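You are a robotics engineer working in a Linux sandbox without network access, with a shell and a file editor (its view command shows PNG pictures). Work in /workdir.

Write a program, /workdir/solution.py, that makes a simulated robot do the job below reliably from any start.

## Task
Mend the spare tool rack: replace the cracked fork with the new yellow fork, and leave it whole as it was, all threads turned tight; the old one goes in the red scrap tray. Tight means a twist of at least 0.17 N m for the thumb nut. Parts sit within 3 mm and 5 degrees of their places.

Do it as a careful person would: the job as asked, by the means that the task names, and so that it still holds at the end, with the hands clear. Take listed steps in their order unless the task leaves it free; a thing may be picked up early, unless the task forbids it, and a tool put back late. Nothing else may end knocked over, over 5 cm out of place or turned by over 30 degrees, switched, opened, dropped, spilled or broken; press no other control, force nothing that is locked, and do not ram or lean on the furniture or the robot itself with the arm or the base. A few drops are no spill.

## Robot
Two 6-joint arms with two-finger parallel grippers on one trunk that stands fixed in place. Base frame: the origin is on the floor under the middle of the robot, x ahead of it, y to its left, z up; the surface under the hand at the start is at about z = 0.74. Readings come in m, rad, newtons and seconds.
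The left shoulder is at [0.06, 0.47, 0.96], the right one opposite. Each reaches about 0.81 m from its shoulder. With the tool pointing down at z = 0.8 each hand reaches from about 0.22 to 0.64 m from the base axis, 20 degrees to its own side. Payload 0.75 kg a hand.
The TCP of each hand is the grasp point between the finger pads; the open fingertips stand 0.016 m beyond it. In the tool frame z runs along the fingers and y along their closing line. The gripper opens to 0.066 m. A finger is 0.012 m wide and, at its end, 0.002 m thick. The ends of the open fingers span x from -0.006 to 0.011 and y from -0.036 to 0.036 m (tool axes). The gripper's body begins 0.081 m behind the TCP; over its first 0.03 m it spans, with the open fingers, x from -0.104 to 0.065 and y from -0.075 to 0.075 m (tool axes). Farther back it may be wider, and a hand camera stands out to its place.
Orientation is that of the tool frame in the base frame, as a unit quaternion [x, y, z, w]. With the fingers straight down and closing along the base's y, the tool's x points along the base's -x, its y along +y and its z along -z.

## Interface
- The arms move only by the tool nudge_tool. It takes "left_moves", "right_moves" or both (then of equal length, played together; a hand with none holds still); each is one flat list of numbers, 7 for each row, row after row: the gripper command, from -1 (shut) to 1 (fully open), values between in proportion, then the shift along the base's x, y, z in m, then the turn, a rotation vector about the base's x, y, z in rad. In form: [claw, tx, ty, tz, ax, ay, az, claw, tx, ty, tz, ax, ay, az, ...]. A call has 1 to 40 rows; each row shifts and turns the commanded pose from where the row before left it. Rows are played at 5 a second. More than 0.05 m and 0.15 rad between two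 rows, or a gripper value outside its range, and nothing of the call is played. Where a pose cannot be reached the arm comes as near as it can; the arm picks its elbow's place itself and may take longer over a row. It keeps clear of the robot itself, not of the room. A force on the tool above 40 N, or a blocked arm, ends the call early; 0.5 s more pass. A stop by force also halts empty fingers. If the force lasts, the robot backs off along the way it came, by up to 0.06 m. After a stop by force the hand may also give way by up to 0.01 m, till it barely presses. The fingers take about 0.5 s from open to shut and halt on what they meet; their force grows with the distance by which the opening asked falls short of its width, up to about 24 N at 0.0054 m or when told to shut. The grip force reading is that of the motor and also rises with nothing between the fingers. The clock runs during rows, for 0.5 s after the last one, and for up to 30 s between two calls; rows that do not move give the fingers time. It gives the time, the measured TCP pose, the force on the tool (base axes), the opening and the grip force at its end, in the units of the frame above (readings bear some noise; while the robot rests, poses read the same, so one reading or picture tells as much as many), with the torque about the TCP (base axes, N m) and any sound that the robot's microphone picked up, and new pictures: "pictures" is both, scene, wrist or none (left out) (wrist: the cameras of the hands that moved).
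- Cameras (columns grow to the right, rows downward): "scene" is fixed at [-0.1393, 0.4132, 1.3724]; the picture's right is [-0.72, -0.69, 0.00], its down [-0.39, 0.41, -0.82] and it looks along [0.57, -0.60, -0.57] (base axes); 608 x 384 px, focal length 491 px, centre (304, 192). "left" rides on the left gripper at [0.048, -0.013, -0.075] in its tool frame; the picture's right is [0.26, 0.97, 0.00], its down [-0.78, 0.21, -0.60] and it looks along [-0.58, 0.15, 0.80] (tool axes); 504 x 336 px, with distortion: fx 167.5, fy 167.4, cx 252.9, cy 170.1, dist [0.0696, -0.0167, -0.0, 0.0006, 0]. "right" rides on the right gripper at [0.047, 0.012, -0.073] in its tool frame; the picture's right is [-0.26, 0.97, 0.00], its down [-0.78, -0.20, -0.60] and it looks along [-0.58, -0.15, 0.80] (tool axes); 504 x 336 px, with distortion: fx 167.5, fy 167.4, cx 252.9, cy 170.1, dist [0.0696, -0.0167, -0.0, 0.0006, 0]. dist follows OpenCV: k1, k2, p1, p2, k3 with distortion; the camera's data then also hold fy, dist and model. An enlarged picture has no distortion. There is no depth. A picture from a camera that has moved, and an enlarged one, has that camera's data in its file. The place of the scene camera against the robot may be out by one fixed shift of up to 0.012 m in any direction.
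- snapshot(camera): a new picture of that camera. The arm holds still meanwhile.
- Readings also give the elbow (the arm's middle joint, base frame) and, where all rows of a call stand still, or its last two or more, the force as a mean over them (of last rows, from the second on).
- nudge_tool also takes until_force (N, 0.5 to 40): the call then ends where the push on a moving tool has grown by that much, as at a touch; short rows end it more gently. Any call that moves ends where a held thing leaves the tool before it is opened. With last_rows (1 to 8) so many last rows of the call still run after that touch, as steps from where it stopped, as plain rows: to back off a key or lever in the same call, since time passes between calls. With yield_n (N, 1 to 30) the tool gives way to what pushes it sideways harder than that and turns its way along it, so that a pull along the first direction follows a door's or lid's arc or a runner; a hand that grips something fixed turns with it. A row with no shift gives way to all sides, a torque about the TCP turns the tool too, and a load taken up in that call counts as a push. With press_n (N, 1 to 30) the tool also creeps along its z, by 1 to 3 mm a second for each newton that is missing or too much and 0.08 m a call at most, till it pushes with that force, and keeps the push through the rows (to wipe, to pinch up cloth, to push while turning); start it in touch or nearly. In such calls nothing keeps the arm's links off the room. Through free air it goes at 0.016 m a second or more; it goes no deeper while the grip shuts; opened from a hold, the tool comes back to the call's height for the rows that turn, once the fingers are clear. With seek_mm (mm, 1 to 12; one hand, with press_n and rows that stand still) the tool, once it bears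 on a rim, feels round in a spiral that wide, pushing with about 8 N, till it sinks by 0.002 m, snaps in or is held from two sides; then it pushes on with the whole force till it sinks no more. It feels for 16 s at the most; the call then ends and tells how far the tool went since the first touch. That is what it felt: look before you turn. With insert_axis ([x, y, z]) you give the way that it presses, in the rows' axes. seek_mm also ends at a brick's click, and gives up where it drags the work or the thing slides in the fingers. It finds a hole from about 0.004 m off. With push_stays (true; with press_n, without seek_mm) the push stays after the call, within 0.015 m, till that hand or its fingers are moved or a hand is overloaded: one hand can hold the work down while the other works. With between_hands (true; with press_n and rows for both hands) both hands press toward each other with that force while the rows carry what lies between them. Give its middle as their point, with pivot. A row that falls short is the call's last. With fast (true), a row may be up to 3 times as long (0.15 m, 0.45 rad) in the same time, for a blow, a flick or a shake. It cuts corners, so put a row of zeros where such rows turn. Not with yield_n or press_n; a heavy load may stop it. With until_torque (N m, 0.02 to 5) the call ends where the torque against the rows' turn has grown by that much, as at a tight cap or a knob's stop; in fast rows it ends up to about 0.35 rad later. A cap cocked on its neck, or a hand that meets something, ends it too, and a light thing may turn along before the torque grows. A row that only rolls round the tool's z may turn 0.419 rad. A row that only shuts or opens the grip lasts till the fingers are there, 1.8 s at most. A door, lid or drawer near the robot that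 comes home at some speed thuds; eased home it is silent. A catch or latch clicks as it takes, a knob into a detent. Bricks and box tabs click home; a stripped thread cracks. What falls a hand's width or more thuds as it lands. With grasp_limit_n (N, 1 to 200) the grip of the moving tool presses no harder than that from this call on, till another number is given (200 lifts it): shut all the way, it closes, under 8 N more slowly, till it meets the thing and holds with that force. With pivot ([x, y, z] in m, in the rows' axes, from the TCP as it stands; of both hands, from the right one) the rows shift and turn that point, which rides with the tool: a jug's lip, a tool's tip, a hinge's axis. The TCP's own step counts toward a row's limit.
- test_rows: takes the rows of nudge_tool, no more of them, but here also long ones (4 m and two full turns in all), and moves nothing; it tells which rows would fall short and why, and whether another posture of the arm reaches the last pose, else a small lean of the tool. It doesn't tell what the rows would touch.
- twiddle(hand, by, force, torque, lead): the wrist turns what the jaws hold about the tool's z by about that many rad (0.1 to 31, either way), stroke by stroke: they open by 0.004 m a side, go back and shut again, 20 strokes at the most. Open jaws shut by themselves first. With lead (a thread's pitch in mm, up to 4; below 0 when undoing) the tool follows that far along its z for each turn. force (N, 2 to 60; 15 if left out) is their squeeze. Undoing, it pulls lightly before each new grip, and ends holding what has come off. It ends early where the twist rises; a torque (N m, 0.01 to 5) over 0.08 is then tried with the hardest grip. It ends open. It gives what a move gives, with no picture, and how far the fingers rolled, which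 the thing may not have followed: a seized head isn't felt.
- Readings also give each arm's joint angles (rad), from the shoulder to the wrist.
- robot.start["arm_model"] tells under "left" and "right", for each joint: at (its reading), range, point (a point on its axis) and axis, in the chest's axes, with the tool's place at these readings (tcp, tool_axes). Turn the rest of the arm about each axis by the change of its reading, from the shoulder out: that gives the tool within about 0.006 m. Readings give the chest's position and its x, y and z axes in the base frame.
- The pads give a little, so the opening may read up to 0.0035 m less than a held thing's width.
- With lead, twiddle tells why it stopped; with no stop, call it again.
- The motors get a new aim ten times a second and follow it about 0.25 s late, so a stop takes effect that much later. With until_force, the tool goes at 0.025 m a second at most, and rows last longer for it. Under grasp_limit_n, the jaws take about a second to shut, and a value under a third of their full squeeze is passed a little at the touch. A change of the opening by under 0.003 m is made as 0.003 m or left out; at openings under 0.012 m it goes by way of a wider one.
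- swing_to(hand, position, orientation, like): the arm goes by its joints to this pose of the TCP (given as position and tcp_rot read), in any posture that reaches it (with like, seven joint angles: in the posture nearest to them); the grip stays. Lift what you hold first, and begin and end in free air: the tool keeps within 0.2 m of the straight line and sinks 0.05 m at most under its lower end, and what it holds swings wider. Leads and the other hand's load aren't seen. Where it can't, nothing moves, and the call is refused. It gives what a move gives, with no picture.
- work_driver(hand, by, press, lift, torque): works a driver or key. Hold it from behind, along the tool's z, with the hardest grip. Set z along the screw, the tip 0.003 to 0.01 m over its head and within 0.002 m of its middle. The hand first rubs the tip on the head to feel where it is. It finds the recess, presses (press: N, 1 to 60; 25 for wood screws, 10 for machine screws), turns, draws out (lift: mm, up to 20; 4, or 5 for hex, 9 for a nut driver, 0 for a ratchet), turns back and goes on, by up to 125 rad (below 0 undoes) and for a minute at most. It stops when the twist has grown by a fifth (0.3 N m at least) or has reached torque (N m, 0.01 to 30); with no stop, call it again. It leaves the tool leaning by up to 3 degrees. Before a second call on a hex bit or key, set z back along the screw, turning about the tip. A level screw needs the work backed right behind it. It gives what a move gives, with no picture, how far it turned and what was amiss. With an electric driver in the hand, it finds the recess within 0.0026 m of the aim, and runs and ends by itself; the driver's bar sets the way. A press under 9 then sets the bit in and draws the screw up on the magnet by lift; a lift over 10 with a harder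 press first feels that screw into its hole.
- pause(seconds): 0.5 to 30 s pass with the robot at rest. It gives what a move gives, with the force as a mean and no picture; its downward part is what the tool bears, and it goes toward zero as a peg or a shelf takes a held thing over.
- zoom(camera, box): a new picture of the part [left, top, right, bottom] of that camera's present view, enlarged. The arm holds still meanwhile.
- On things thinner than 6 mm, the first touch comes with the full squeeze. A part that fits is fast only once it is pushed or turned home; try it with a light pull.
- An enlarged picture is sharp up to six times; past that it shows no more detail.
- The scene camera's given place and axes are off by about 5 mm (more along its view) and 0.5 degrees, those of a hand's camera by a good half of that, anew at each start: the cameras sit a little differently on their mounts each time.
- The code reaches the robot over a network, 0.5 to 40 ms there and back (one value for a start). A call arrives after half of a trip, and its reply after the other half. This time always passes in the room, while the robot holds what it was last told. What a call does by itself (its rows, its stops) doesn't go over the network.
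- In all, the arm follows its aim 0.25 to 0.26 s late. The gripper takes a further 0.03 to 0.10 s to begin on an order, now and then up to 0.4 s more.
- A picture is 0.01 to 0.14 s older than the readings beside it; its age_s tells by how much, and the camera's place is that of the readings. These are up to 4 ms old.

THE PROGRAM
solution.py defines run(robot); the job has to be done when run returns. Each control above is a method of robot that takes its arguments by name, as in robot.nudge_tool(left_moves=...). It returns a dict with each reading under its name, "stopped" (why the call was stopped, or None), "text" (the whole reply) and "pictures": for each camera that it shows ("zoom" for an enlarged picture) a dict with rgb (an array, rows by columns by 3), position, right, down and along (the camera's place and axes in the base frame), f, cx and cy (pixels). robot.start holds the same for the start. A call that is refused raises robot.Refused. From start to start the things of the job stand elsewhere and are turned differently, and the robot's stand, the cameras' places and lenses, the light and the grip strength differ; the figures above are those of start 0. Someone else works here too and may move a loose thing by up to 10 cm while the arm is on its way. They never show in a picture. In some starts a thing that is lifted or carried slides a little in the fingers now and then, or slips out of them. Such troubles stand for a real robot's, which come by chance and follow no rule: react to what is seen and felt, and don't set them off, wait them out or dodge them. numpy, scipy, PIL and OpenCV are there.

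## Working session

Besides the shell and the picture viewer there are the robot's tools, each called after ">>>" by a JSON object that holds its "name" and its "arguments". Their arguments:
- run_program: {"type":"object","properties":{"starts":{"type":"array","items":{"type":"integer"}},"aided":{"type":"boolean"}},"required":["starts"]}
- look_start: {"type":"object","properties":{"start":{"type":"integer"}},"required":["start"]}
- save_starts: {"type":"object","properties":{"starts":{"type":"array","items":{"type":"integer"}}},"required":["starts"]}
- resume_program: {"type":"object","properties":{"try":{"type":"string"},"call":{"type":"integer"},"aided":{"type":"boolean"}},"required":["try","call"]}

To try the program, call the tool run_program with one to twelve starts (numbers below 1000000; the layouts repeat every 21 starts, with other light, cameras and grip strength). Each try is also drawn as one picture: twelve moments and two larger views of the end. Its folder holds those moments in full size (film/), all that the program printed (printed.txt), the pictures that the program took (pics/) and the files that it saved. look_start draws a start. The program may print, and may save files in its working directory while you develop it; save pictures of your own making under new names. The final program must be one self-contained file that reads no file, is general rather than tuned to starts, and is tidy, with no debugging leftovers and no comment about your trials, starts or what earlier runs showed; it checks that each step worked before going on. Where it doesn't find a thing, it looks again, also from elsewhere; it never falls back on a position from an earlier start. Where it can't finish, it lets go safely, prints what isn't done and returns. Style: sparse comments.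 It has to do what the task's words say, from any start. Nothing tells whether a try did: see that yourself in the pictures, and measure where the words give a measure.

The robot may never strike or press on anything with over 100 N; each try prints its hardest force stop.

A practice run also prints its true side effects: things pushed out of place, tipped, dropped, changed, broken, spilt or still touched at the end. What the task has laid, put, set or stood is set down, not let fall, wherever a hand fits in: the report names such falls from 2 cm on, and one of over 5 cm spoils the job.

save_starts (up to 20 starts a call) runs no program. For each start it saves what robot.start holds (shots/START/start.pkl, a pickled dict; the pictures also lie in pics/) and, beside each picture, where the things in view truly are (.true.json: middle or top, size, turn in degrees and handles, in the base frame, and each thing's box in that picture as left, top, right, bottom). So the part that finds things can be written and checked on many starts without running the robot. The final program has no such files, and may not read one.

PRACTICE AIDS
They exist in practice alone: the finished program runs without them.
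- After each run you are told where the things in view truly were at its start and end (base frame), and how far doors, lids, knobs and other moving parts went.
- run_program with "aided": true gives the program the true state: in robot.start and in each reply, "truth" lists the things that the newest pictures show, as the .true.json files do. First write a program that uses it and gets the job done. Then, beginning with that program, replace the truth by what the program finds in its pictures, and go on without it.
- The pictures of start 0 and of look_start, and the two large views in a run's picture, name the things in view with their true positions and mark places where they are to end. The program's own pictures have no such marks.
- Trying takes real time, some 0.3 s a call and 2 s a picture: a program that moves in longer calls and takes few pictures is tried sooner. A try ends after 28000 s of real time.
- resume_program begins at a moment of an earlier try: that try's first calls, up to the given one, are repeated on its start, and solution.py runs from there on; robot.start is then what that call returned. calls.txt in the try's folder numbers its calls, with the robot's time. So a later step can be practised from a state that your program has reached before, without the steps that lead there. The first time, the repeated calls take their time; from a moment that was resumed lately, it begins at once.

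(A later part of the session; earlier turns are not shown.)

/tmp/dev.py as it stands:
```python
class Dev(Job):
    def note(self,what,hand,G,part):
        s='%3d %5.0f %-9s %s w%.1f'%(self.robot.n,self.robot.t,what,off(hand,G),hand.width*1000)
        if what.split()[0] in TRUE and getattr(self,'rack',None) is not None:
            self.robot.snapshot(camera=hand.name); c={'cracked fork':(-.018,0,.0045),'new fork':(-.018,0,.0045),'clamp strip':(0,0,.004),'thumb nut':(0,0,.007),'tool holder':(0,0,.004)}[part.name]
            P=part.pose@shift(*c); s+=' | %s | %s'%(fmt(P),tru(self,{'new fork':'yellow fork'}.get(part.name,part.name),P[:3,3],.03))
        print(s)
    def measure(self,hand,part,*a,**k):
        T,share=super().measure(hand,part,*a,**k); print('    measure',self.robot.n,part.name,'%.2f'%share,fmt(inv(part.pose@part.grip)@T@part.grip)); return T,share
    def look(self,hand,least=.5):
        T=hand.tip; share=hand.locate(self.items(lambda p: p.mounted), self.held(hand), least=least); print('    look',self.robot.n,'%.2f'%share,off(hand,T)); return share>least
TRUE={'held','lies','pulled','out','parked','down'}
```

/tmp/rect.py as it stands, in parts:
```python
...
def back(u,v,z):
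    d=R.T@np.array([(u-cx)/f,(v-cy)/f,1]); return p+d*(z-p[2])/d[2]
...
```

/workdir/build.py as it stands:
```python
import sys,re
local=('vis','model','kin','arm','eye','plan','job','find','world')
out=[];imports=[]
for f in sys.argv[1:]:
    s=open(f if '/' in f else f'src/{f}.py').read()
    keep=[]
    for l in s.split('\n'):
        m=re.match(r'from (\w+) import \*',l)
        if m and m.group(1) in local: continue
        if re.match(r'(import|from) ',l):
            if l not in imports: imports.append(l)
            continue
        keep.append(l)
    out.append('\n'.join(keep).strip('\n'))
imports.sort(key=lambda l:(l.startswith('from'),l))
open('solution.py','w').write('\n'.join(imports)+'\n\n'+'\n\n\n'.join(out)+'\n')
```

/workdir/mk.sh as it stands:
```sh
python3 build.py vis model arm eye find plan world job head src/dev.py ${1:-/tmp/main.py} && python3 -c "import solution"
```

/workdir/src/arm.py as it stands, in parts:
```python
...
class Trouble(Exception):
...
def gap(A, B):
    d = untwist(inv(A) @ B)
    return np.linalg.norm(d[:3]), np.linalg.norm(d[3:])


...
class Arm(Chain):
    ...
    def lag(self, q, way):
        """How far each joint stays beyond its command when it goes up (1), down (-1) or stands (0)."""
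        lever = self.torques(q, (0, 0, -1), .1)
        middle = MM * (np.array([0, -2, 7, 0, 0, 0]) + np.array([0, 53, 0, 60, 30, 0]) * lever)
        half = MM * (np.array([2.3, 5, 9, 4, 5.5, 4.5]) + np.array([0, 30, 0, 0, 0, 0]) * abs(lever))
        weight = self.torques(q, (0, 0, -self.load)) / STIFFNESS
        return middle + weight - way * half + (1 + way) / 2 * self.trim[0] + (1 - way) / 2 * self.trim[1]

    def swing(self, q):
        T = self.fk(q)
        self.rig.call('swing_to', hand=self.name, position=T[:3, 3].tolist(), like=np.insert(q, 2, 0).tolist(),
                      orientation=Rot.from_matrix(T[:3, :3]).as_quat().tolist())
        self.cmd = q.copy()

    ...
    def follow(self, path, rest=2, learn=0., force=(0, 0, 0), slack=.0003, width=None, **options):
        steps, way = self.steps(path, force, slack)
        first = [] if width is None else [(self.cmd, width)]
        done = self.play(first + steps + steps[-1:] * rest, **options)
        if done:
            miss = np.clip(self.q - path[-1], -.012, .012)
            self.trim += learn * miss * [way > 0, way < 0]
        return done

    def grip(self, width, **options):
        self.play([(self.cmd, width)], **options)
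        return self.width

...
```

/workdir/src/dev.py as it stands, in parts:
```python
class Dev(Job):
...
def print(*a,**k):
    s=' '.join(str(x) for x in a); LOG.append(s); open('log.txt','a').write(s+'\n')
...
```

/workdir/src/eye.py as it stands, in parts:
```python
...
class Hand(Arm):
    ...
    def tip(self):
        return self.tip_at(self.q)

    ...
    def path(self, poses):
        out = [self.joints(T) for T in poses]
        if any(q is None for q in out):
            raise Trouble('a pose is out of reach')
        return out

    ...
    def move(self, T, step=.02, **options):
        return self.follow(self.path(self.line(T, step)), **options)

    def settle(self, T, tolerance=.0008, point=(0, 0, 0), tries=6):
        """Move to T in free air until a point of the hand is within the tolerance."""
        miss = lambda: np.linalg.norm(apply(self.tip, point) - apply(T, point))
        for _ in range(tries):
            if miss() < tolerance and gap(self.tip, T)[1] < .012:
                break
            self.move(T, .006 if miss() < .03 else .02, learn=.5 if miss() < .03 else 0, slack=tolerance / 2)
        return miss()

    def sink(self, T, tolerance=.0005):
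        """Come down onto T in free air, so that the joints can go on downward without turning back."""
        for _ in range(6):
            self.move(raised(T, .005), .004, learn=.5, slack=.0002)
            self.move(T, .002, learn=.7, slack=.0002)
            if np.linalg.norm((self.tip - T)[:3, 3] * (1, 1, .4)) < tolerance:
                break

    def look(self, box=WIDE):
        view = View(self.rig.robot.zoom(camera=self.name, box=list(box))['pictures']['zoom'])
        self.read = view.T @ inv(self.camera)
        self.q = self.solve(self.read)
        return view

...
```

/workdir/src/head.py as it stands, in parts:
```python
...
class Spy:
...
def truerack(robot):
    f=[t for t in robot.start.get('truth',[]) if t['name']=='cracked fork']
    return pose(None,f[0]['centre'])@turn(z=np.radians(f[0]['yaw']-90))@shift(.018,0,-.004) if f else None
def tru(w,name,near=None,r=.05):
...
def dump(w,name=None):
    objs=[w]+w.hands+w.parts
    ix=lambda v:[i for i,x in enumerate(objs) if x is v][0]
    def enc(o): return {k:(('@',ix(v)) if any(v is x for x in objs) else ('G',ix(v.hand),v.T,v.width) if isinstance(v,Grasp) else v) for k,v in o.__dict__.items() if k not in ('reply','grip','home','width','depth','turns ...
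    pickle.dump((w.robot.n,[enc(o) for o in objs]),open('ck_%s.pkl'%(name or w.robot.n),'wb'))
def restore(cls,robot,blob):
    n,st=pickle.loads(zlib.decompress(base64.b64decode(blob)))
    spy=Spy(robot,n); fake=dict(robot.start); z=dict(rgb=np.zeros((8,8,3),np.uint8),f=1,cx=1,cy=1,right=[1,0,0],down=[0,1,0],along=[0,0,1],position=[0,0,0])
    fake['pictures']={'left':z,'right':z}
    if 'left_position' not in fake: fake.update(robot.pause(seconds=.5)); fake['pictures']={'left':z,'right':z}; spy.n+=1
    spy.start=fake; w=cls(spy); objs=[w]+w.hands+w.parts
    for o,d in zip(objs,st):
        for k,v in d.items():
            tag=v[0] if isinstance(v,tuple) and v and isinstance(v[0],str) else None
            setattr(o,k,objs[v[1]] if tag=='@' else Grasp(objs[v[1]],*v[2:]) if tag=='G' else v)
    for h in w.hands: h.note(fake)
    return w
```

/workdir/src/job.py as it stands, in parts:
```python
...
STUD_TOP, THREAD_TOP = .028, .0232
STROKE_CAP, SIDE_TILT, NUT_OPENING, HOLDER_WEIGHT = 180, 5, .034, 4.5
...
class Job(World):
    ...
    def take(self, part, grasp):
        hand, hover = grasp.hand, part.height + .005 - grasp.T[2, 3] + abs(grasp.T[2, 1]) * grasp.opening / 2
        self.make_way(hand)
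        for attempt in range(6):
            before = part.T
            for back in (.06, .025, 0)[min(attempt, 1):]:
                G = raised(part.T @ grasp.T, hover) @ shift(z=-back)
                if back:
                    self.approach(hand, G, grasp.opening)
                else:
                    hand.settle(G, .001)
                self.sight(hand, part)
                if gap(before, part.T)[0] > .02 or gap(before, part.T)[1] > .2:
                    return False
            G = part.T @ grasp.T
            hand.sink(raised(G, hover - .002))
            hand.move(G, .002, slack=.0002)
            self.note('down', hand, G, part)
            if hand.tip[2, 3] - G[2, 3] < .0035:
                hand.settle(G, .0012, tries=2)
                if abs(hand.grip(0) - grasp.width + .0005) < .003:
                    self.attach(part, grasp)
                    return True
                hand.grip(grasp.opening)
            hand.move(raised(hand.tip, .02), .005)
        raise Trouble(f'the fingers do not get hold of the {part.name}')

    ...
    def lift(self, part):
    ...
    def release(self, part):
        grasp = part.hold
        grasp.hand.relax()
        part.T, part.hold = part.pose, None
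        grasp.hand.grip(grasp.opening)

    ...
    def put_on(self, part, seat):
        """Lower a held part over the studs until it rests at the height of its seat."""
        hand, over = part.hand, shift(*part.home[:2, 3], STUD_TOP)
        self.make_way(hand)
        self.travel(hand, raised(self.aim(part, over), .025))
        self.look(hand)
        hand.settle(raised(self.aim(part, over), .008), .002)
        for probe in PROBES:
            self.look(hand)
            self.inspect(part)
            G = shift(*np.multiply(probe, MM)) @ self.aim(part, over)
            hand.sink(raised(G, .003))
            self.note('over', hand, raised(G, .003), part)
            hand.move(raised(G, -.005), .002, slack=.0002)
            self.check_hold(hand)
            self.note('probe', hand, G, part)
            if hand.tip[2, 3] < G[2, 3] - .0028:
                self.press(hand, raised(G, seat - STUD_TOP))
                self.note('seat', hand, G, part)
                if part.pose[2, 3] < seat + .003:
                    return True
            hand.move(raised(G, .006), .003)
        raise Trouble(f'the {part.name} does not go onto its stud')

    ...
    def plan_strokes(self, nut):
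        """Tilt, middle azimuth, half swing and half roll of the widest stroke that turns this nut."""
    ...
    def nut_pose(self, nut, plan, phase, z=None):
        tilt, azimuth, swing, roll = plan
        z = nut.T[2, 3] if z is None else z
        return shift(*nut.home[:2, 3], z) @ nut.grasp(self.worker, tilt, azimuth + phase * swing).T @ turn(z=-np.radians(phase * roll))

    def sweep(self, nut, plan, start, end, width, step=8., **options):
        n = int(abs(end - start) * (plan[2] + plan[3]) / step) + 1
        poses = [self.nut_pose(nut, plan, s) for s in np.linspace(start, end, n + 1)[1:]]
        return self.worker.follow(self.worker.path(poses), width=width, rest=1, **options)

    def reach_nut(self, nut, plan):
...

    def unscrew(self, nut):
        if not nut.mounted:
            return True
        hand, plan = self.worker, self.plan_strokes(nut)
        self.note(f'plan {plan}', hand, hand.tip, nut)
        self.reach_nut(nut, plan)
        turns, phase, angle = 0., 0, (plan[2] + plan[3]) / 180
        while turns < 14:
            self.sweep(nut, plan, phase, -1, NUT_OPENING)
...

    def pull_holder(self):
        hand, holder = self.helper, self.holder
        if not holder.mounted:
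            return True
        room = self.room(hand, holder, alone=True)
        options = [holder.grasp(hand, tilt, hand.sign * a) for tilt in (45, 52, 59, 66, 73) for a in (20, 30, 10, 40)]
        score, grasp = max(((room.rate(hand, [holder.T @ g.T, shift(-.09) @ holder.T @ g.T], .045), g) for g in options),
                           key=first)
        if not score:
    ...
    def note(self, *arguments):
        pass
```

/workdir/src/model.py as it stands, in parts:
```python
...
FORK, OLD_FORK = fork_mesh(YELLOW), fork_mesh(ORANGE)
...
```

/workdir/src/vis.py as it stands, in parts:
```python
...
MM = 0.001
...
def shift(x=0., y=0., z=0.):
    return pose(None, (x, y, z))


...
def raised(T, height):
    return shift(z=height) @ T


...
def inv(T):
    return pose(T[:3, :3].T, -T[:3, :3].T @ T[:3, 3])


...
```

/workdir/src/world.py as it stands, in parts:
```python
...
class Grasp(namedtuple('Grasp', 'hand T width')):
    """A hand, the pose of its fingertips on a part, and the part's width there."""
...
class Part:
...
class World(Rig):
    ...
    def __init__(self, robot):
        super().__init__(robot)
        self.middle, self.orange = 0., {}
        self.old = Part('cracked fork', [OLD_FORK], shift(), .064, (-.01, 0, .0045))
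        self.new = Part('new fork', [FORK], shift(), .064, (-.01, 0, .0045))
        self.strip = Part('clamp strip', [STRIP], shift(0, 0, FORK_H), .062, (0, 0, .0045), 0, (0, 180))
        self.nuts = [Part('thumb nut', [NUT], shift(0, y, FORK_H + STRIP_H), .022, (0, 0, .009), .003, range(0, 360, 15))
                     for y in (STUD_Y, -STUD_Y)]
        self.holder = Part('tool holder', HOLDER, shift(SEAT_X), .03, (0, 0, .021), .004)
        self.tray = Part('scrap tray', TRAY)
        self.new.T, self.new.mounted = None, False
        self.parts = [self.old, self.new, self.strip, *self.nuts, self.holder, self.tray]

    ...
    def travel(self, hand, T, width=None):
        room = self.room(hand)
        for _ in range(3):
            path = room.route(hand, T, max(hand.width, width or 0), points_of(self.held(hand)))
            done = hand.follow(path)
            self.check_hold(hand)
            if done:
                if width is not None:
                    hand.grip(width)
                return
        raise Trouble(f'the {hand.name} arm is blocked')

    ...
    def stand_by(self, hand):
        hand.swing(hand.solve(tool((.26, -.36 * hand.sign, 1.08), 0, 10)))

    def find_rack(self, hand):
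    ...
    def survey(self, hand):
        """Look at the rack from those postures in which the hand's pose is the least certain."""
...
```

```bash
cd /workdir
cat > sub.py <<'E'
def sub(f,a,b):
    f=f if '/' in f else f'src/{f}.py'
    s=open(f).read(); assert s.count(a)==1,(f,a,s.count(a)); open(f,'w').write(s.replace(a,b))
def rep(f,start,end,new):
    f=f if '/' in f else f'src/{f}.py'
    s=open(f).read(); assert s.count(start)==1,(f,start,s.count(start)); a=s.index(start); b=s.index(end,a+1) if end else len(s); open(f,'w').write(s[:a]+new+s[b:])
E
python3 - <<'E'
from sub import *
sub('arm','''            miss = np.clip(self.q - path[-1], -.012, .012)
            self.trim += learn * miss * [way > 0, way < 0]
''','''            miss = np.clip(self.q - path[-1], -.01, .01)
            self.trim = np.clip(self.trim + learn * miss * [way > 0, way < 0], -.012, .012)
''')
rep('eye','    def sink(self','    def look(','''    def sink(self, T, tolerance=.0007):
        """Come down onto T in free air, so that the joints can go on downward without turning back."""
        for _ in range(4):
            self.move(raised(T, .005), .004, learn=.2)
            self.move(T, .003, learn=.4)
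            if np.linalg.norm((self.tip - T)[:3, 3] * (1, 1, .3)) < tolerance:
                break

''')
sub('eye','learn=.5 if miss() < .03 else 0','learn=.35 if miss() < .03 else 0')
sub('world','''            if done:
                if width is not None:''','''            if done:
                if gap(hand.tip, T)[0] > .008:
                    hand.swing(path[-1] - hand.lag(path[-1], 0))
                if width is not None:''')
sub('world',"shift(), .064, (-.01, 0, .0045))\n        self.new = Part('new fork', [FORK], shift(), .064, (-.01, 0, .0045))","shift(), .064, (-.005, 0, .0045))\n        self.new = Part('new fork', [FORK], shift(), .064, (-.005, 0, .0045))")
sub('head','''    for h in w.hands: h.note(fake)
''','''    for h in w.hands: h.note(fake)
    for h in w.hands: h.swing(h.q-h.lag(h.q,0))
''')
sub('job','''            hand.sink(raised(G, hover - .002))
            hand.move(G, .002, slack=.0002)
''','''            hand.sink(raised(G, hover - .001))
            hand.move(G, .003)
''')
sub('job','''            hand.sink(raised(G, .003))
            self.note('over', hand, raised(G, .003), part)
            hand.move(raised(G, -.005), .002, slack=.0002)
''','''            hand.sink(raised(G, .004))
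            self.note('over', hand, raised(G, .004), part)
            hand.move(raised(G, -.007), .003)
''')
rep('job','    def unscrew(self','    def pull_holder','''    def stroke(self, nut, plan, phase, way):
        """Wind back from a phase with open fingers, grip the nut and turn it; way is 1 to undo, -1 to do up."""
        hand = self.worker
        self.sweep(nut, plan, phase, -way, NUT_OPENING)
        hand.settle(self.nut_pose(nut, plan, -way), .0015, tries=3)
        self.note('ready', hand, self.nut_pose(nut, plan, -way), nut)
        done = self.sweep(nut, plan, -way, way, 0)
        self.note('turned', hand, self.nut_pose(nut, plan, way), nut)
        return done and hand.width > nut.width - .004

    def unscrew(self, nut):
        if not nut.mounted:
            return True
        hand, plan = self.worker, self.plan_strokes(nut)
        self.note(f'plan {plan}', hand, hand.tip, nut)
        self.reach_nut(nut, plan)
        phase, rise = 0, (plan[2] + plan[3]) / 180 * MM
        for _ in range(int(.012 / rise)):
            if not self.stroke(nut, plan, phase, 1):
                raise Trouble('x')
            phase = 1
            nut.T = raised(nut.T, min(rise, THREAD_TOP - nut.T[2, 3]))
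            if nut.T[2, 3] >= THREAD_TOP:
                start = hand.tip
                hand.move(raised(start, .006), .005)
                self.note('pulled', hand, start, nut)
                if hand.tip[2, 3] > start[2, 3] + .003 and hand.width > nut.width - .004:
                    nut.hold = Grasp(hand, inv(nut.T) @ start, nut.width)
                    self.lift(nut)
                    return True
                hand.move(start, .004, rest=0)
        raise Trouble('a thumb nut does not come off')

''')
E
cat > /tmp/main.py <<'E'
def main(robot):
    w=Dev(Spy(robot)); w.rack=truerack(robot); h=w.hands[0]; w.worker,w.helper=w.hands
    for a in w.hands: a.base=inv(w.rack); w.stand_by(a)
    w.find_rack(h); w.survey(h); nut=w.nuts[0]; plan=w.plan_strokes(nut); print(plan)
    def twist_log(phases):
        for s in phases:
            h.follow(h.path([w.nut_pose(nut,plan,s/90)])); j=np.delete(w.reply['left_joint angles'],2); tq=h.torque.copy(); F=h.force.copy(); w.robot.snapshot(camera='left')
            print('tw',w.robot.n,s,'defl %.1f'%((h.cmd-j)[5]*1000),'j5 %.1f'%np.degrees(j[5]),'M',tq*100,'F',F,'w %.1f'%(h.width*1000),tru(w,'thumb nut',nut.home[:3,3],.012))
    w.reach_nut(nut,plan); h.grip(0); twist_log([0,1,2,3,4,5,6,8,10,13,16,20,25,30,40,50]); h.grip(NUT_OPENING)
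    w.sweep(nut,plan,50/90,0,NUT_OPENING); h.move(h.tip@shift(z=-.03))
    w.unscrew(nut); dump(w,'off')
    h.move(raised(h.tip,.02)); w.put_on(nut,THREAD_TOP); dump(w,'on')
    w.release(nut); nut.T=raised(nut.home,THREAD_TOP-nut.home[2,3]); w.note('true',h,h.tip,nut); phase=1
    for k in range(11):
        w.stroke(nut,plan,phase,-1); phase=-1; nut.T=raised(nut.T,-.0005); w.note('true',h,h.tip,nut)
    dump(w,'near')
    for k in range(3):
        w.sweep(nut,plan,-1,1,NUT_OPENING); h.settle(w.nut_pose(nut,plan,1)); h.grip(0); twist_log(range(90,-91,-6))
    print(w.reply['text'])
E
sh mk.sh
```

```text
(no output)
```

>>> {"name": "run_program", "arguments": {"starts": [1], "aided": true}}

```text
start 1: the program ran to its end; ended at 651 s after 409 calls; force stops 2, the hardest at 40 N; side effects: fork nuta is still touched; picture: runs/025_start1/film.png
truly, at the start (base frame, m): yellow fork middle [0.447, 0.211, 0.849], turned 90.0 degrees; clamp strip middle [0.465, 0.211, 0.858], turned -90.0 degrees; spare tool holder middle [0.408, 0.211, 0.849], turned -90.0 degrees; yellow fork middle [0.368, 0.323, 0.744], turned -36.0 degrees; clamp strip middle [0.465, 0.103, 0.858], turned -90.0 degrees; spare tool holder middle [0.408, 0.103, 0.849], turned -90.0 degrees; yellow fork middle [0.447, -0.006, 0.849], turned 90.0 degrees; clamp strip middle [0.465, -0.006, 0.858], turned -90.0 degrees; spare tool holder middle [0.408, -0.006, 0.849], turned -90.0 degrees; thumb nut middle [0.465, 0.234, 0.869], turned -90.0 degrees; thumb nut middle [0.465, 0.19, 0.869], turned -90.0 degrees; thumb nut middle [0.465, 0.125, 0.869], turned -90.0 degrees; thumb nut middle [0.465, 0.081, 0.869], turned -90.0 degrees; thumb nut middle [0.465, 0.017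, 0.869], turned -90.0 degrees; thumb nut middle [0.465, -0.027, 0.869], turned -90.0 degrees; cracked fork middle [0.447, 0.103, 0.849], turned 90.0 degrees
truly, at the end (base frame, m): yellow fork middle [0.447, 0.211, 0.849], turned 90.0 degrees; clamp strip middle [0.465, 0.211, 0.858], turned -90.0 degrees; spare tool holder middle [0.408, 0.211, 0.849], turned -90.0 degrees; yellow fork middle [0.368, 0.323, 0.744], turned -36.0 degrees; clamp strip middle [0.465, 0.103, 0.858], turned -90.0 degrees; spare tool holder middle [0.408, 0.103, 0.849], turned -90.0 degrees; yellow fork middle [0.447, -0.006, 0.849], turned 90.0 degrees; clamp strip middle [0.465, -0.006, 0.858], turned -90.0 degrees; spare tool holder middle [0.408, -0.006, 0.849], turned -90.0 degrees; thumb nut middle [0.465, 0.234, 0.869], turned -90.0 degrees; thumb nut middle [0.465, 0.19, 0.869], turned -90.0 degrees; thumb nut middle [0.465, 0.125, 0.869], turned 89.0 degrees; thumb nut middle [0.465, 0.017, 0.869], turned -90.0 degrees; thumb nut middle [0.465, -0.027, 0.869], turned -90.0 degrees; cracked fork middle [0.447, 0.103, 0.849], turned 90.0 degrees; red scrap tray top [0.368, -0.177, 0.744], turned -90.0 degrees
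time_s: 650.6
left_position: [0.4561, 0.1122, 0.8881]
left_tcp_rot: [0.872, 0.485, -0.051, 0.028]
left_ft_force: [6.1, -6.8, -0.5]
left_torque: [0.05, 0.13, 0.01]
left_width: 0.0
left_grasp_force: 25. | cpu 12
```

```bash
cd /workdir && grep -v -e ready -e turned -e look runs/025_start1/log.txt | cut -c1-170 | head -75
```

```text
(4, np.float64(-30.0), 90.0, np.float64(0.0))
tw 30 0 defl -4.8 j5 8.8 M [14. 38.  4.] F [ 7.2 -7.5  3.6] w 20.0 ['[ 0. 22. 24.] yaw -180 tilt 0']
tw 32 1 defl 6.5 j5 9.7 M [14. 34.  0.] F [ 3.  -3.   0.3] w 20.0 ['[ 0. 22. 24.] yaw -180 tilt 0']
tw 34 2 defl 1.8 j5 11.0 M [-4. 17.  6.] F [-3.7  4.1  3.8] w 19.7 ['[ 0. 22. 24.] yaw -180 tilt 0']
tw 36 3 defl -1.0 j5 12.2 M [-14. -36.   6.] F [-10.1   7.7   0.9] w 19.7 ['[ 0. 22. 24.] yaw -180 tilt 0']
tw 38 4 defl 0.2 j5 13.2 M [-16.   9.   4.] F [-7.9  5.7  3. ] w 19.7 ['[ 0. 22. 24.] yaw -180 tilt 0']
tw 40 5 defl 5.3 j5 13.9 M [ 9. 24.  2.] F [-1.  -0.5  6. ] w 19.7 ['[ 0. 22. 24.] yaw -180 tilt 0']
tw 42 6 defl 4.5 j5 15.0 M [-5. 19. -2.] F [-3.9  3.9  4.6] w 19.4 ['[ 0. 22. 24.] yaw -180 tilt 0']
tw 44 8 defl 18.9 j5 16.3 M [-20. -38. -13.] F [-13.8  10.1   0.8] w 19.4 ['[ 0. 22. 24.] yaw -180 tilt 0']
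tw 46 10 defl 18.1 j5 18.4 M [-25. -10. -12.] F [ 3.9 -3.  -0.1] w 19.4 ['[ 0. 22. 24.] yaw -178 tilt 0']
tw 48 13 defl 9.5 j5 22.0 M [ 10.  28. -13.] F [-5.   3.1  3.8] w 19.4 ['[ 0. 22. 24.] yaw -175 tilt 0']
tw 50 16 defl 12.8 j5 24.9 M [25. 47. -9.] F [11.6 -9.4  7.1] w 19.4 ['[ 0. 22. 24.] yaw -173 tilt 0']
tw 52 20 defl 7.0 j5 29.4 M [-47. -18.  -2.] F [-14.9  12.5   0. ] w 19.4 ['[ 0. 22. 24.] yaw -168 tilt 0']
tw 54 25 defl 4.0 j5 34.7 M [-38. -28.  -3.] F [-14.1  12.1  -0.5] w 19.4 ['[ 0. 22. 24.] yaw -163 tilt 0']
tw 56 30 defl 4.8 j5 39.8 M [-35. -20.  -1.] F [-13.5  10.8  -0.5] w 19.4 ['[ 0. 22. 24.] yaw -158 tilt 0']
tw 58 40 defl 2.6 j5 50.2 M [-38. -33.   0.] F [-13.9  11.5   0.9] w 19.4 ['[ 0. 22. 24.] yaw -148 tilt 0']
tw 60 50 defl 5.3 j5 60.2 M [ 1. 16. -5.] F [-4.9  4.7  2.7] w 19.4 ['[ 0. 22. 24.] yaw -138 tilt 0']
 63    92 plan (4, np.float64(-30.0), 90.0, np.float64(0.0)) [0. 0. 0.] [0. 0. 0.] w34.6
105   272 pulled    [ 0.2 -0.8  7. ] [ 0.1  0.2 -0.3] w19.4 | [ 0.  22.  30.2] [0. 0. 0.] | ['[ 1. 21. 37.] yaw 36 tilt 1']
107   275 lift      [ 0.6 -0.5 -0.4] [0.2 0.2 0.2] w19.4
    measure 108 thumb nut 0.81 [-0.4 -0.3 -1.8] [-1.4  0.9  0. ]
108   275 held      [ 1.1  0.  -0.2] [0.1 0.1 0.1] w19.4 | [ 0.9 20.8 47.9] [-1.2  1.1 -0.2] | ['[ 1. 21. 49.] yaw 37 tilt 0']
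    measure 118 thumb nut 0.90 [ 0.1  0.8 -1.1] [-1.8  1.1  0. ]
126   297 over      [-0.3  1.  -4.8] [ 0.2  0.2 -0.3] w19.4 | [-0.3 23.  34.3] [ 0.2  0.2 -0.3] | ['[ 0. 23. 36.] yaw 36 tilt 4']
128   299 probe     [ 0.  0. -7.] [ 0.3  0.3 -0.3] w19.4 | [-0. 22. 28.] [ 0.3  0.3 -0.3] | ['[ 0. 22. 30.] yaw 36 tilt 0']
132   303 seat      [ 0.2 -0.4 -7.1] [ 0.   0.1 -0.1] w19.4 | [ 0.2 21.6 27.9] [ 0.   0.1 -0.1] | ['[ 0. 22. 30.] yaw 37 tilt 0']
135   305 true      [0. 0. 0.] [0. 0. 0.] w34.6 | [ 0.  22.  30.2] [0. 0. 0.] | ['[ 0. 22. 30.] yaw 37 tilt 0']
141   316 true      [0. 0. 0.] [0. 0. 0.] w19.4 | [ 0.  22.  29.7] [0. 0. 0.] | ['[ 0. 22. 29.] yaw -143 tilt 0']
145   331 true      [0. 0. 0.] [0. 0. 0.] w19.4 | [ 0.  22.  29.2] [0. 0. 0.] | ['[ 0. 22. 29.] yaw 37 tilt 0']
151   347 true      [0. 0. 0.] [0. 0. 0.] w19.4 | [ 0.  22.  28.7] [0. 0. 0.] | ['[ 0. 22. 28.] yaw -143 tilt 0']
155   361 true      [0. 0. 0.] [0. 0. 0.] w19.4 | [ 0.  22.  28.2] [0. 0. 0.] | ['[ 0. 22. 28.] yaw 37 tilt 0']
159   375 true      [0. 0. 0.] [0. 0. 0.] w19.4 | [ 0.  22.  27.7] [0. 0. 0.] | ['[ 0. 22. 27.] yaw -143 tilt 0']
165   392 true      [0. 0. 0.] [0. 0. 0.] w19.4 | [ 0.  22.  27.2] [0. 0. 0.] | ['[ 0. 22. 27.] yaw 37 tilt 0']
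170   407 true      [0. 0. 0.] [0. 0. 0.] w19.4 | [ 0.  22.  26.7] [0. 0. 0.] | ['[ 0. 22. 26.] yaw -143 tilt 0']
176   424 true      [0. 0. 0.] [0. 0. 0.] w19.4 | [ 0.  22.  26.2] [0. 0. 0.] | ['[ 0. 22. 26.] yaw 38 tilt 0']
182   440 true      [0. 0. 0.] [0. 0. 0.] w19.4 | [ 0.  22.  25.7] [0. 0. 0.] | ['[ 0. 22. 25.] yaw -143 tilt 0']
188   457 true      [0. 0. 0.] [0. 0. 0.] w19.4 | [ 0.  22.  25.2] [0. 0. 0.] | ['[ 0. 22. 25.] yaw 38 tilt 0']
194   474 true      [0. 0. 0.] [0. 0. 0.] w19.4 | [ 0.  22.  24.7] [0. 0. 0.] | ['[ 0. 22. 24.] yaw -142 tilt 0']
tw 205 90 defl 1.6 j5 100.6 M [-35. -16.  -3.] F [-6.7  6.   4.3] w 19.4 ['[ 0. 22. 24.] yaw -142 tilt 0']
tw 207 84 defl -3.7 j5 94.5 M [21. 46.  7.] F [11.  -8.9  7.6] w 19.4 ['[ 0. 22. 24.] yaw -148 tilt 0']
tw 209 78 defl -4.8 j5 88.6 M [18. 35.  6.] F [ 12.9 -10.6   1.2] w 19.4 ['[ 0. 22. 24.] yaw -154 tilt 0']
tw 211 72 defl -1.3 j5 82.4 M [22. 32.  8.] F [ 10.3 -10.8   0. ] w 19.4 ['[ 0. 22. 24.] yaw -160 tilt 0']
tw 213 66 defl -7.2 j5 76.7 M [23. 36.  4.] F [ 13.2 -12.5   0.9] w 19.4 ['[ 0. 22. 24.] yaw -166 tilt 0']
tw 215 60 defl -5.5 j5 70.6 M [12. -9.  1.] F [ 3.4 -3.4  0. ] w 19.4 ['[ 0. 22. 24.] yaw -172 tilt 0']
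tw 217 54 defl -8.3 j5 64.7 M [40. 21.  6.] F [ 12.3 -11.2   0. ] w 19.4 ['[ 0. 22. 24.] yaw -178 tilt 0']
tw 219 48 defl -10.6 j5 58.7 M [35. 32.  3.] F [ 14.5 -13.1   0.8] w 19.4 ['[ 0. 22. 24.] yaw 176 tilt 0']
tw 221 42 defl -7.3 j5 52.4 M [49. 28.  4.] F [ 15.3 -13.9   0.1] w 19.4 ['[ 0. 22. 24.] yaw 170 tilt 0']
tw 223 36 defl -7.5 j5 46.3 M [31. 46.  7.] F [ 13.5 -13.    1.2] w 19.4 ['[ 0. 22. 24.] yaw 164 tilt 0']
tw 225 30 defl -5.1 j5 40.0 M [34. 26.  2.] F [ 13.1 -13.    0.1] w 19.4 ['[ 0. 22. 24.] yaw 158 tilt 0']
tw 227 24 defl -5.2 j5 33.8 M [35. 37.  2.] F [ 7.9 -8.3 12.3] w 19.4 ['[ 0. 22. 24.] yaw 151 tilt 0']
tw 229 18 defl -5.6 j5 27.6 M [45. 24.  0.] F [ 9.1 -9.   5. ] w 19.4 ['[ 0. 22. 24.] yaw 146 tilt 0']
tw 231 12 defl -12.3 j5 21.8 M [34. 35.  5.] F [ 11.1 -10.3   6.5] w 19.4 ['[ 0. 22. 24.] yaw 140 tilt 0']
tw 233 6 defl -10.4 j5 15.4 M [32. 27.  5.] F [ 12.1 -11.1  -0.1] w 19.4 ['[ 0. 22. 24.] yaw 134 tilt 0']
tw 235 0 defl -5.6 j5 8.9 M [42. 15.  3.] F [ 12.  -11.5   0.3] w 19.4 ['[ 0. 22. 24.] yaw 127 tilt 0']
tw 237 -6 defl -4.9 j5 2.6 M [34. 15.  2.] F [ 6.3 -6.9  7.9] w 19.4 ['[ 0. 22. 24.] yaw 122 tilt 0']
tw 239 -12 defl -11.3 j5 -3.3 M [-13. -22.   6.] F [ 1.4 -3.   3.1] w 19.4 ['[ 0. 22. 24.] yaw 116 tilt 0']
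tw 241 -18 defl -7.7 j5 -9.8 M [-21. -33.   2.] F [-8.3  5.5  0. ] w 19.4 ['[ 0. 22. 24.] yaw 110 tilt 0']
tw 243 -24 defl -9.0 j5 -16.0 M [40. 36.  0.] F [ 12.4 -12.8   1.9] w 19.4 ['[ 0. 22. 24.] yaw 104 tilt 0']
tw 245 -30 defl -4.1 j5 -22.5 M [-14. -41.   7.] F [-19.1  13.1   0.4] w 19.4 ['[ 0. 22. 24.] yaw 98 tilt 0']
tw 247 -36 defl -6.9 j5 -28.6 M [21. 26.  5.] F [ 4.1 -7.2  7.5] w 19.4 ['[ 0. 22. 24.] yaw 92 tilt 0']
tw 249 -42 defl -3.5 j5 -35.0 M [-24. -47.   4.] F [-8.3  4.9 -0.1] w 19.4 ['[ 0. 22. 24.] yaw 86 tilt 0']
tw 251 -48 defl -8.7 j5 -40.9 M [-22. -33.   6.] F [-18.5  13.   -0.3] w 19.4 ['[ 0. 22. 24.] yaw 80 tilt 0']
tw 253 -54 defl -1.5 j5 -47.5 M [33. 33. -2.] F [ 15.5 -14.1   0.3] w 19.4 ['[ 0. 22. 24.] yaw 74 tilt 0']
tw 255 -60 defl -5.9 j5 -53.4 M [-30. -33.   3.] F [-19.9  13.6  -0.2] w 19.4 ['[ 0. 22. 24.] yaw 68 tilt 0']
tw 257 -66 defl -4.8 j5 -59.6 M [41. 32. -4.] F [ 12.9 -12.5  10.5] w 19.4 ['[ 0. 22. 24.] yaw 62 tilt 0']
tw 259 -72 defl -3.2 j5 -65.8 M [-23. -37.   5.] F [-20.4  13.2  -0.2] w 19.4 ['[ 0. 22. 24.] yaw 55 tilt 0']
tw 261 -78 defl -9.2 j5 -71.5 M [14. -7.  2.] F [ 7.  -7.8 11.1] w 19.4 ['[ 0. 22. 24.] yaw 50 tilt 0']
tw 263 -84 defl -8.7 j5 -77.6 M [ -9. -22.   9.] F [-18.8  11.8  -0.6] w 19.4 ['[ 0. 22. 24.] yaw 44 tilt 0']
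tw 265 -90 defl -10.7 j5 -83.5 M [42. 43.  4.] F [ 4.9 -7.  13.1] w 19.4 ['[ 0. 22. 24.] yaw 38 tilt 0']
tw 275 90 defl 0.6 j5 100.4 M [30. 46.  4.] F [-2.9  1.4  9. ] w 19.4 ['[ 0. 22. 24.] yaw 38 tilt 0']
tw 277 84 defl -12.7 j5 95.0 M [25. 43.  8.] F [ 12.3 -12.    1.3] w 19.4 ['[ 0. 22. 24.] yaw 32 tilt 0']
tw 279 78 defl -10.8 j5 88.9 M [45. 37. 13.] F [ 13.6 -13.    1.7] w 19.4 ['[ 0. 22. 24.] yaw 26 tilt 0']
tw 281 72 defl -15.3 j5 83.2 M [37. 33. 23.] F [ 0.5 -2.3 12.9] w 19.4 ['[ 0. 22. 24.] yaw 21 tilt 0']
tw 283 66 defl -17.2 j5 77.3 M [49. 42. 32.] F [ 10.2 -11.7   2.6] w 19.4 ['[ 0. 22. 24.] yaw 16 tilt 0']
tw 285 60 defl -26.5 j5 71.8 M [12.  7. 33.] F [ 3.1 -4.5 -0.1] w 19.4 ['[ 0. 22. 24.] yaw 12 tilt 0']
```

```bash
cd /workdir && grep -v -e ready -e turned -e look runs/025_start1/log.txt | cut -c1-150 | sed -n '76,98p' | sed 's/M \[/[/; s/\[.\[ 0. 22. //'; grep -n -e SOUND -e stopped runs/025_start1/log.txt | cut -c1-170; grep 'tw ' runs/025_start1/log.txt | tail -36 | awk 'NR%3==0' | cut -c1-130; tail -12 runs/025_start1/log.txt | cut -c1-200
```

```text
tw 287 54 defl -27.3 j5 65.8 [43. 34. 39.] F [ 6.5 -7.5  6.2] w 19.7 24.] yaw 8 tilt 0']
tw 289 48 defl -23.6 j5 59.5 [34. 23. 37.] F [ 3.7 -4.8 -0.1] w 20.3 24.] yaw 7 tilt 0']
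tw 291 42 defl -17.3 j5 53.0 [45. 31. 25.] F [ 15.6 -13.1  -0.1] w 20.5 24.] yaw 7 tilt 0']
tw 293 36 defl -14.5 j5 46.7 [40. 31. 17.] F [ 11.1 -10.1   6.4] w 20.8 24.] yaw 7 tilt 0']
tw 295 30 defl -9.1 j5 40.2 [26. 28. 16.] F [11.  -9.3  3.5] w 20.5 24.] yaw 7 tilt 0']
tw 297 24 defl -5.2 j5 33.8 [24.  6.  3.] F [ 13.4 -10.5  -0.2] w 19.7 24.] yaw 7 tilt 0']
tw 299 18 defl -8.6 j5 27.8 [23.  6. -2.] F [ 17.8 -14.9   9.7] w 19.4 24.] yaw 7 tilt 0']
tw 301 12 defl -28.3 j5 22.7 [15. -7. 22.] F [ 14.4 -12.8   3.5] w 19.2 24.] yaw 7 tilt 0']
tw 303 6 defl -27.4 j5 16.4 [36. 11. 38.] F [ 18.  -16.1   0. ] w 19.4 24.] yaw 6 tilt 0']
tw 305 0 defl -38.6 j5 10.8 [29. 14. 42.] F [ 14.7 -13.6   5.1] w 20.3 24.] yaw 6 tilt 0']
tw 307 -6 defl -36.9 j5 4.4 [23. 10. 39.] F [ 10.2 -10.6   3.5] w 20.5 24.] yaw 5 tilt 0']
tw 309 -12 defl -25.3 j5 -2.5 [17. 26. 28.] F [ 18.  -16.7   6. ] w 20.5 24.] yaw 5 tilt 0']
tw 311 -18 defl -21.7 j5 -9.0 [ 9.  2. 19.] F [ 11.1 -11.9   0.4] w 19.7 24.] yaw 5 tilt 0']
tw 313 -24 defl -16.0 j5 -15.6 [18.  1. 20.] F [ 15.6 -16.2  -0.1] w 19.2 24.] yaw 5 tilt 0']
tw 315 -30 defl -4.1 j5 -22.5 [-35. -46.  -6.] F [ 14.8 -15.4   2.3] w 19.2 24.] yaw 4 tilt 0']
tw 317 -36 defl -15.9 j5 -28.1 [-37. -45.  20.] F [-6.3  2.2 -1.1] w 19.2 24.] yaw 4 tilt 0']
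tw 319 -42 defl -19.5 j5 -34.1 [-18. -47.  27.] F [ 14.3 -15.    5.8] w 19.7 24.] yaw 4 tilt 0']
tw 321 -48 defl -19.7 j5 -40.3 [-34. -68.  29.] F [-3.9 -0.8  0.1] w 20.3 24.] yaw 4 tilt 0']
tw 323 -54 defl -18.5 j5 -46.5 [-27. -50.  29.] F [-14.9   6.9  -0.5] w 20.5 24.] yaw 4 tilt 0']
tw 325 -60 defl -0.9 j5 -53.7 [-36. -53.   2.] F [-10.4   2.4  -0.3] w 19.4 24.] yaw 4 tilt 0']
tw 327 -66 defl -7.8 j5 -59.4 [-38. -44.  15.] F [-9.5 -0.2  0.2] w 16.5 24.] yaw 4 tilt 0']
left hand: stopped in row 4 (left hand): the held thing left the tool; the commanded pose is now the measured one
tw 330 -72 defl -0.2 j5 -65.8 [ 23.  24. -11.] F [ 8.5 -8.4 -0.2] w 0.0 24.] yaw 3 tilt 0']
156:left hand: stopped in row 4 (left hand): the held thing left the tool; the commanded pose is now the measured one
172:left hand: stopped in row 4 (left hand): the force on the tool passed its limit at 40 N (the readings are from after the stop); the commanded pose is now the measured
174:left hand: stopped in row 4 (left hand): the force on the tool passed its limit at 40 N (the readings are from after the stop); the commanded pose is now the measured
193:left hand: stopped in row 4 (left hand): the held thing left the tool; the commanded pose is now the measured one
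tw 332 -78 defl 0.8 j5 -72.1 M [-33. -18.  11.] F [-10.    5.8  -0.2] w 0.0 ['[ 0. 22. 24.] yaw 3 tilt 0']
tw 346 90 defl -0.4 j5 100.8 M [-10.  -1.   1.] F [ 7.1 -4.2 -9.8] w 20.5 ['[ 0. 22. 24.] yaw 3 tilt 0']
tw 352 72 defl -12.3 j5 83.0 M [11. 24. 18.] F [ 15.  -12.4  -7. ] w 20.8 ['[ 0. 22. 24.] yaw 3 tilt 0']
tw 358 54 defl -20.3 j5 65.4 M [26. 30. 27.] F [ 18.3 -15.   -5.3] w 19.4 ['[ 0. 22. 24.] yaw 3 tilt 0']
tw 364 36 defl -28.5 j5 47.5 M [30. 20. 33.] F [ 22.9 -18.   -4.8] w 20.5 ['[ 0. 22. 24.] yaw 2 tilt 0']
tw 372 18 defl 0.7 j5 29.8 M [25. 35.  4.] F [ 8.4 -7.  -2.1] w 19.2 ['[ 0. 22. 24.] yaw 2 tilt 0']
tw 378 0 defl -23.6 j5 9.9 M [-29. -57.  31.] F [-5.   1.1 -7.1] w 19.7 ['[ 0. 22. 24.] yaw 2 tilt 0']
tw 384 -18 defl -5.7 j5 -9.9 M [-23. -50.  10.] F [-2.9 -1.6  0.9] w 20.8 ['[ 0. 22. 24.] yaw 1 tilt 0']
tw 390 -36 defl -9.9 j5 -28.4 M [-13. -24.  18.] F [-13.3   5.5  -1.9] w 19.4 ['[ 0. 22. 24.] yaw 1 tilt 0']
tw 396 -54 defl -32.5 j5 -45.7 M [-1.  5. 43.] F [ 17.  -20.2 -10.4] w 20.5 ['[ 0. 22. 24.] yaw 0 tilt 0']
tw 402 -72 defl -6.2 j5 -65.6 M [-30. -33.  18.] F [-14.    3.8  -3.6] w 19.2 ['[ 0. 22. 24.] yaw -1 tilt 0']
tw 409 -90 defl -0.1 j5 -83.8 M [ 5. 13.  1.] F [ 6.1 -6.8 -0.5] w 0.0 ['[ 0. 22. 24.] yaw -1 tilt 0']
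left_elbow: [0.2429, 0.3183, 1.1529]
right_position: [0.2596, -0.3599, 1.0775]
right_tcp_rot: [0.002, 0.997, -0.002, 0.081]
right_ft_force: [0.0, -0.4, -1.1]
right_torque: [0.0, 0.01, -0.01]
right_width: 0.0659
right_grasp_force: 0.1
right_joint angles: [0.585, -0.522, 0.0, 2.011, -0.093, 1.52, 0.586]
right_elbow: [-0.022, -0.5238, 1.2502]
chest position: [0.0001, -0.0001, 0.96]
chest axes: [[1.0, 0.0, 0.0], [0.0, 1.0, 0.0], [0.0, 0.0, 1.0]]
stops so far: 2, the hardest at 40 N
```

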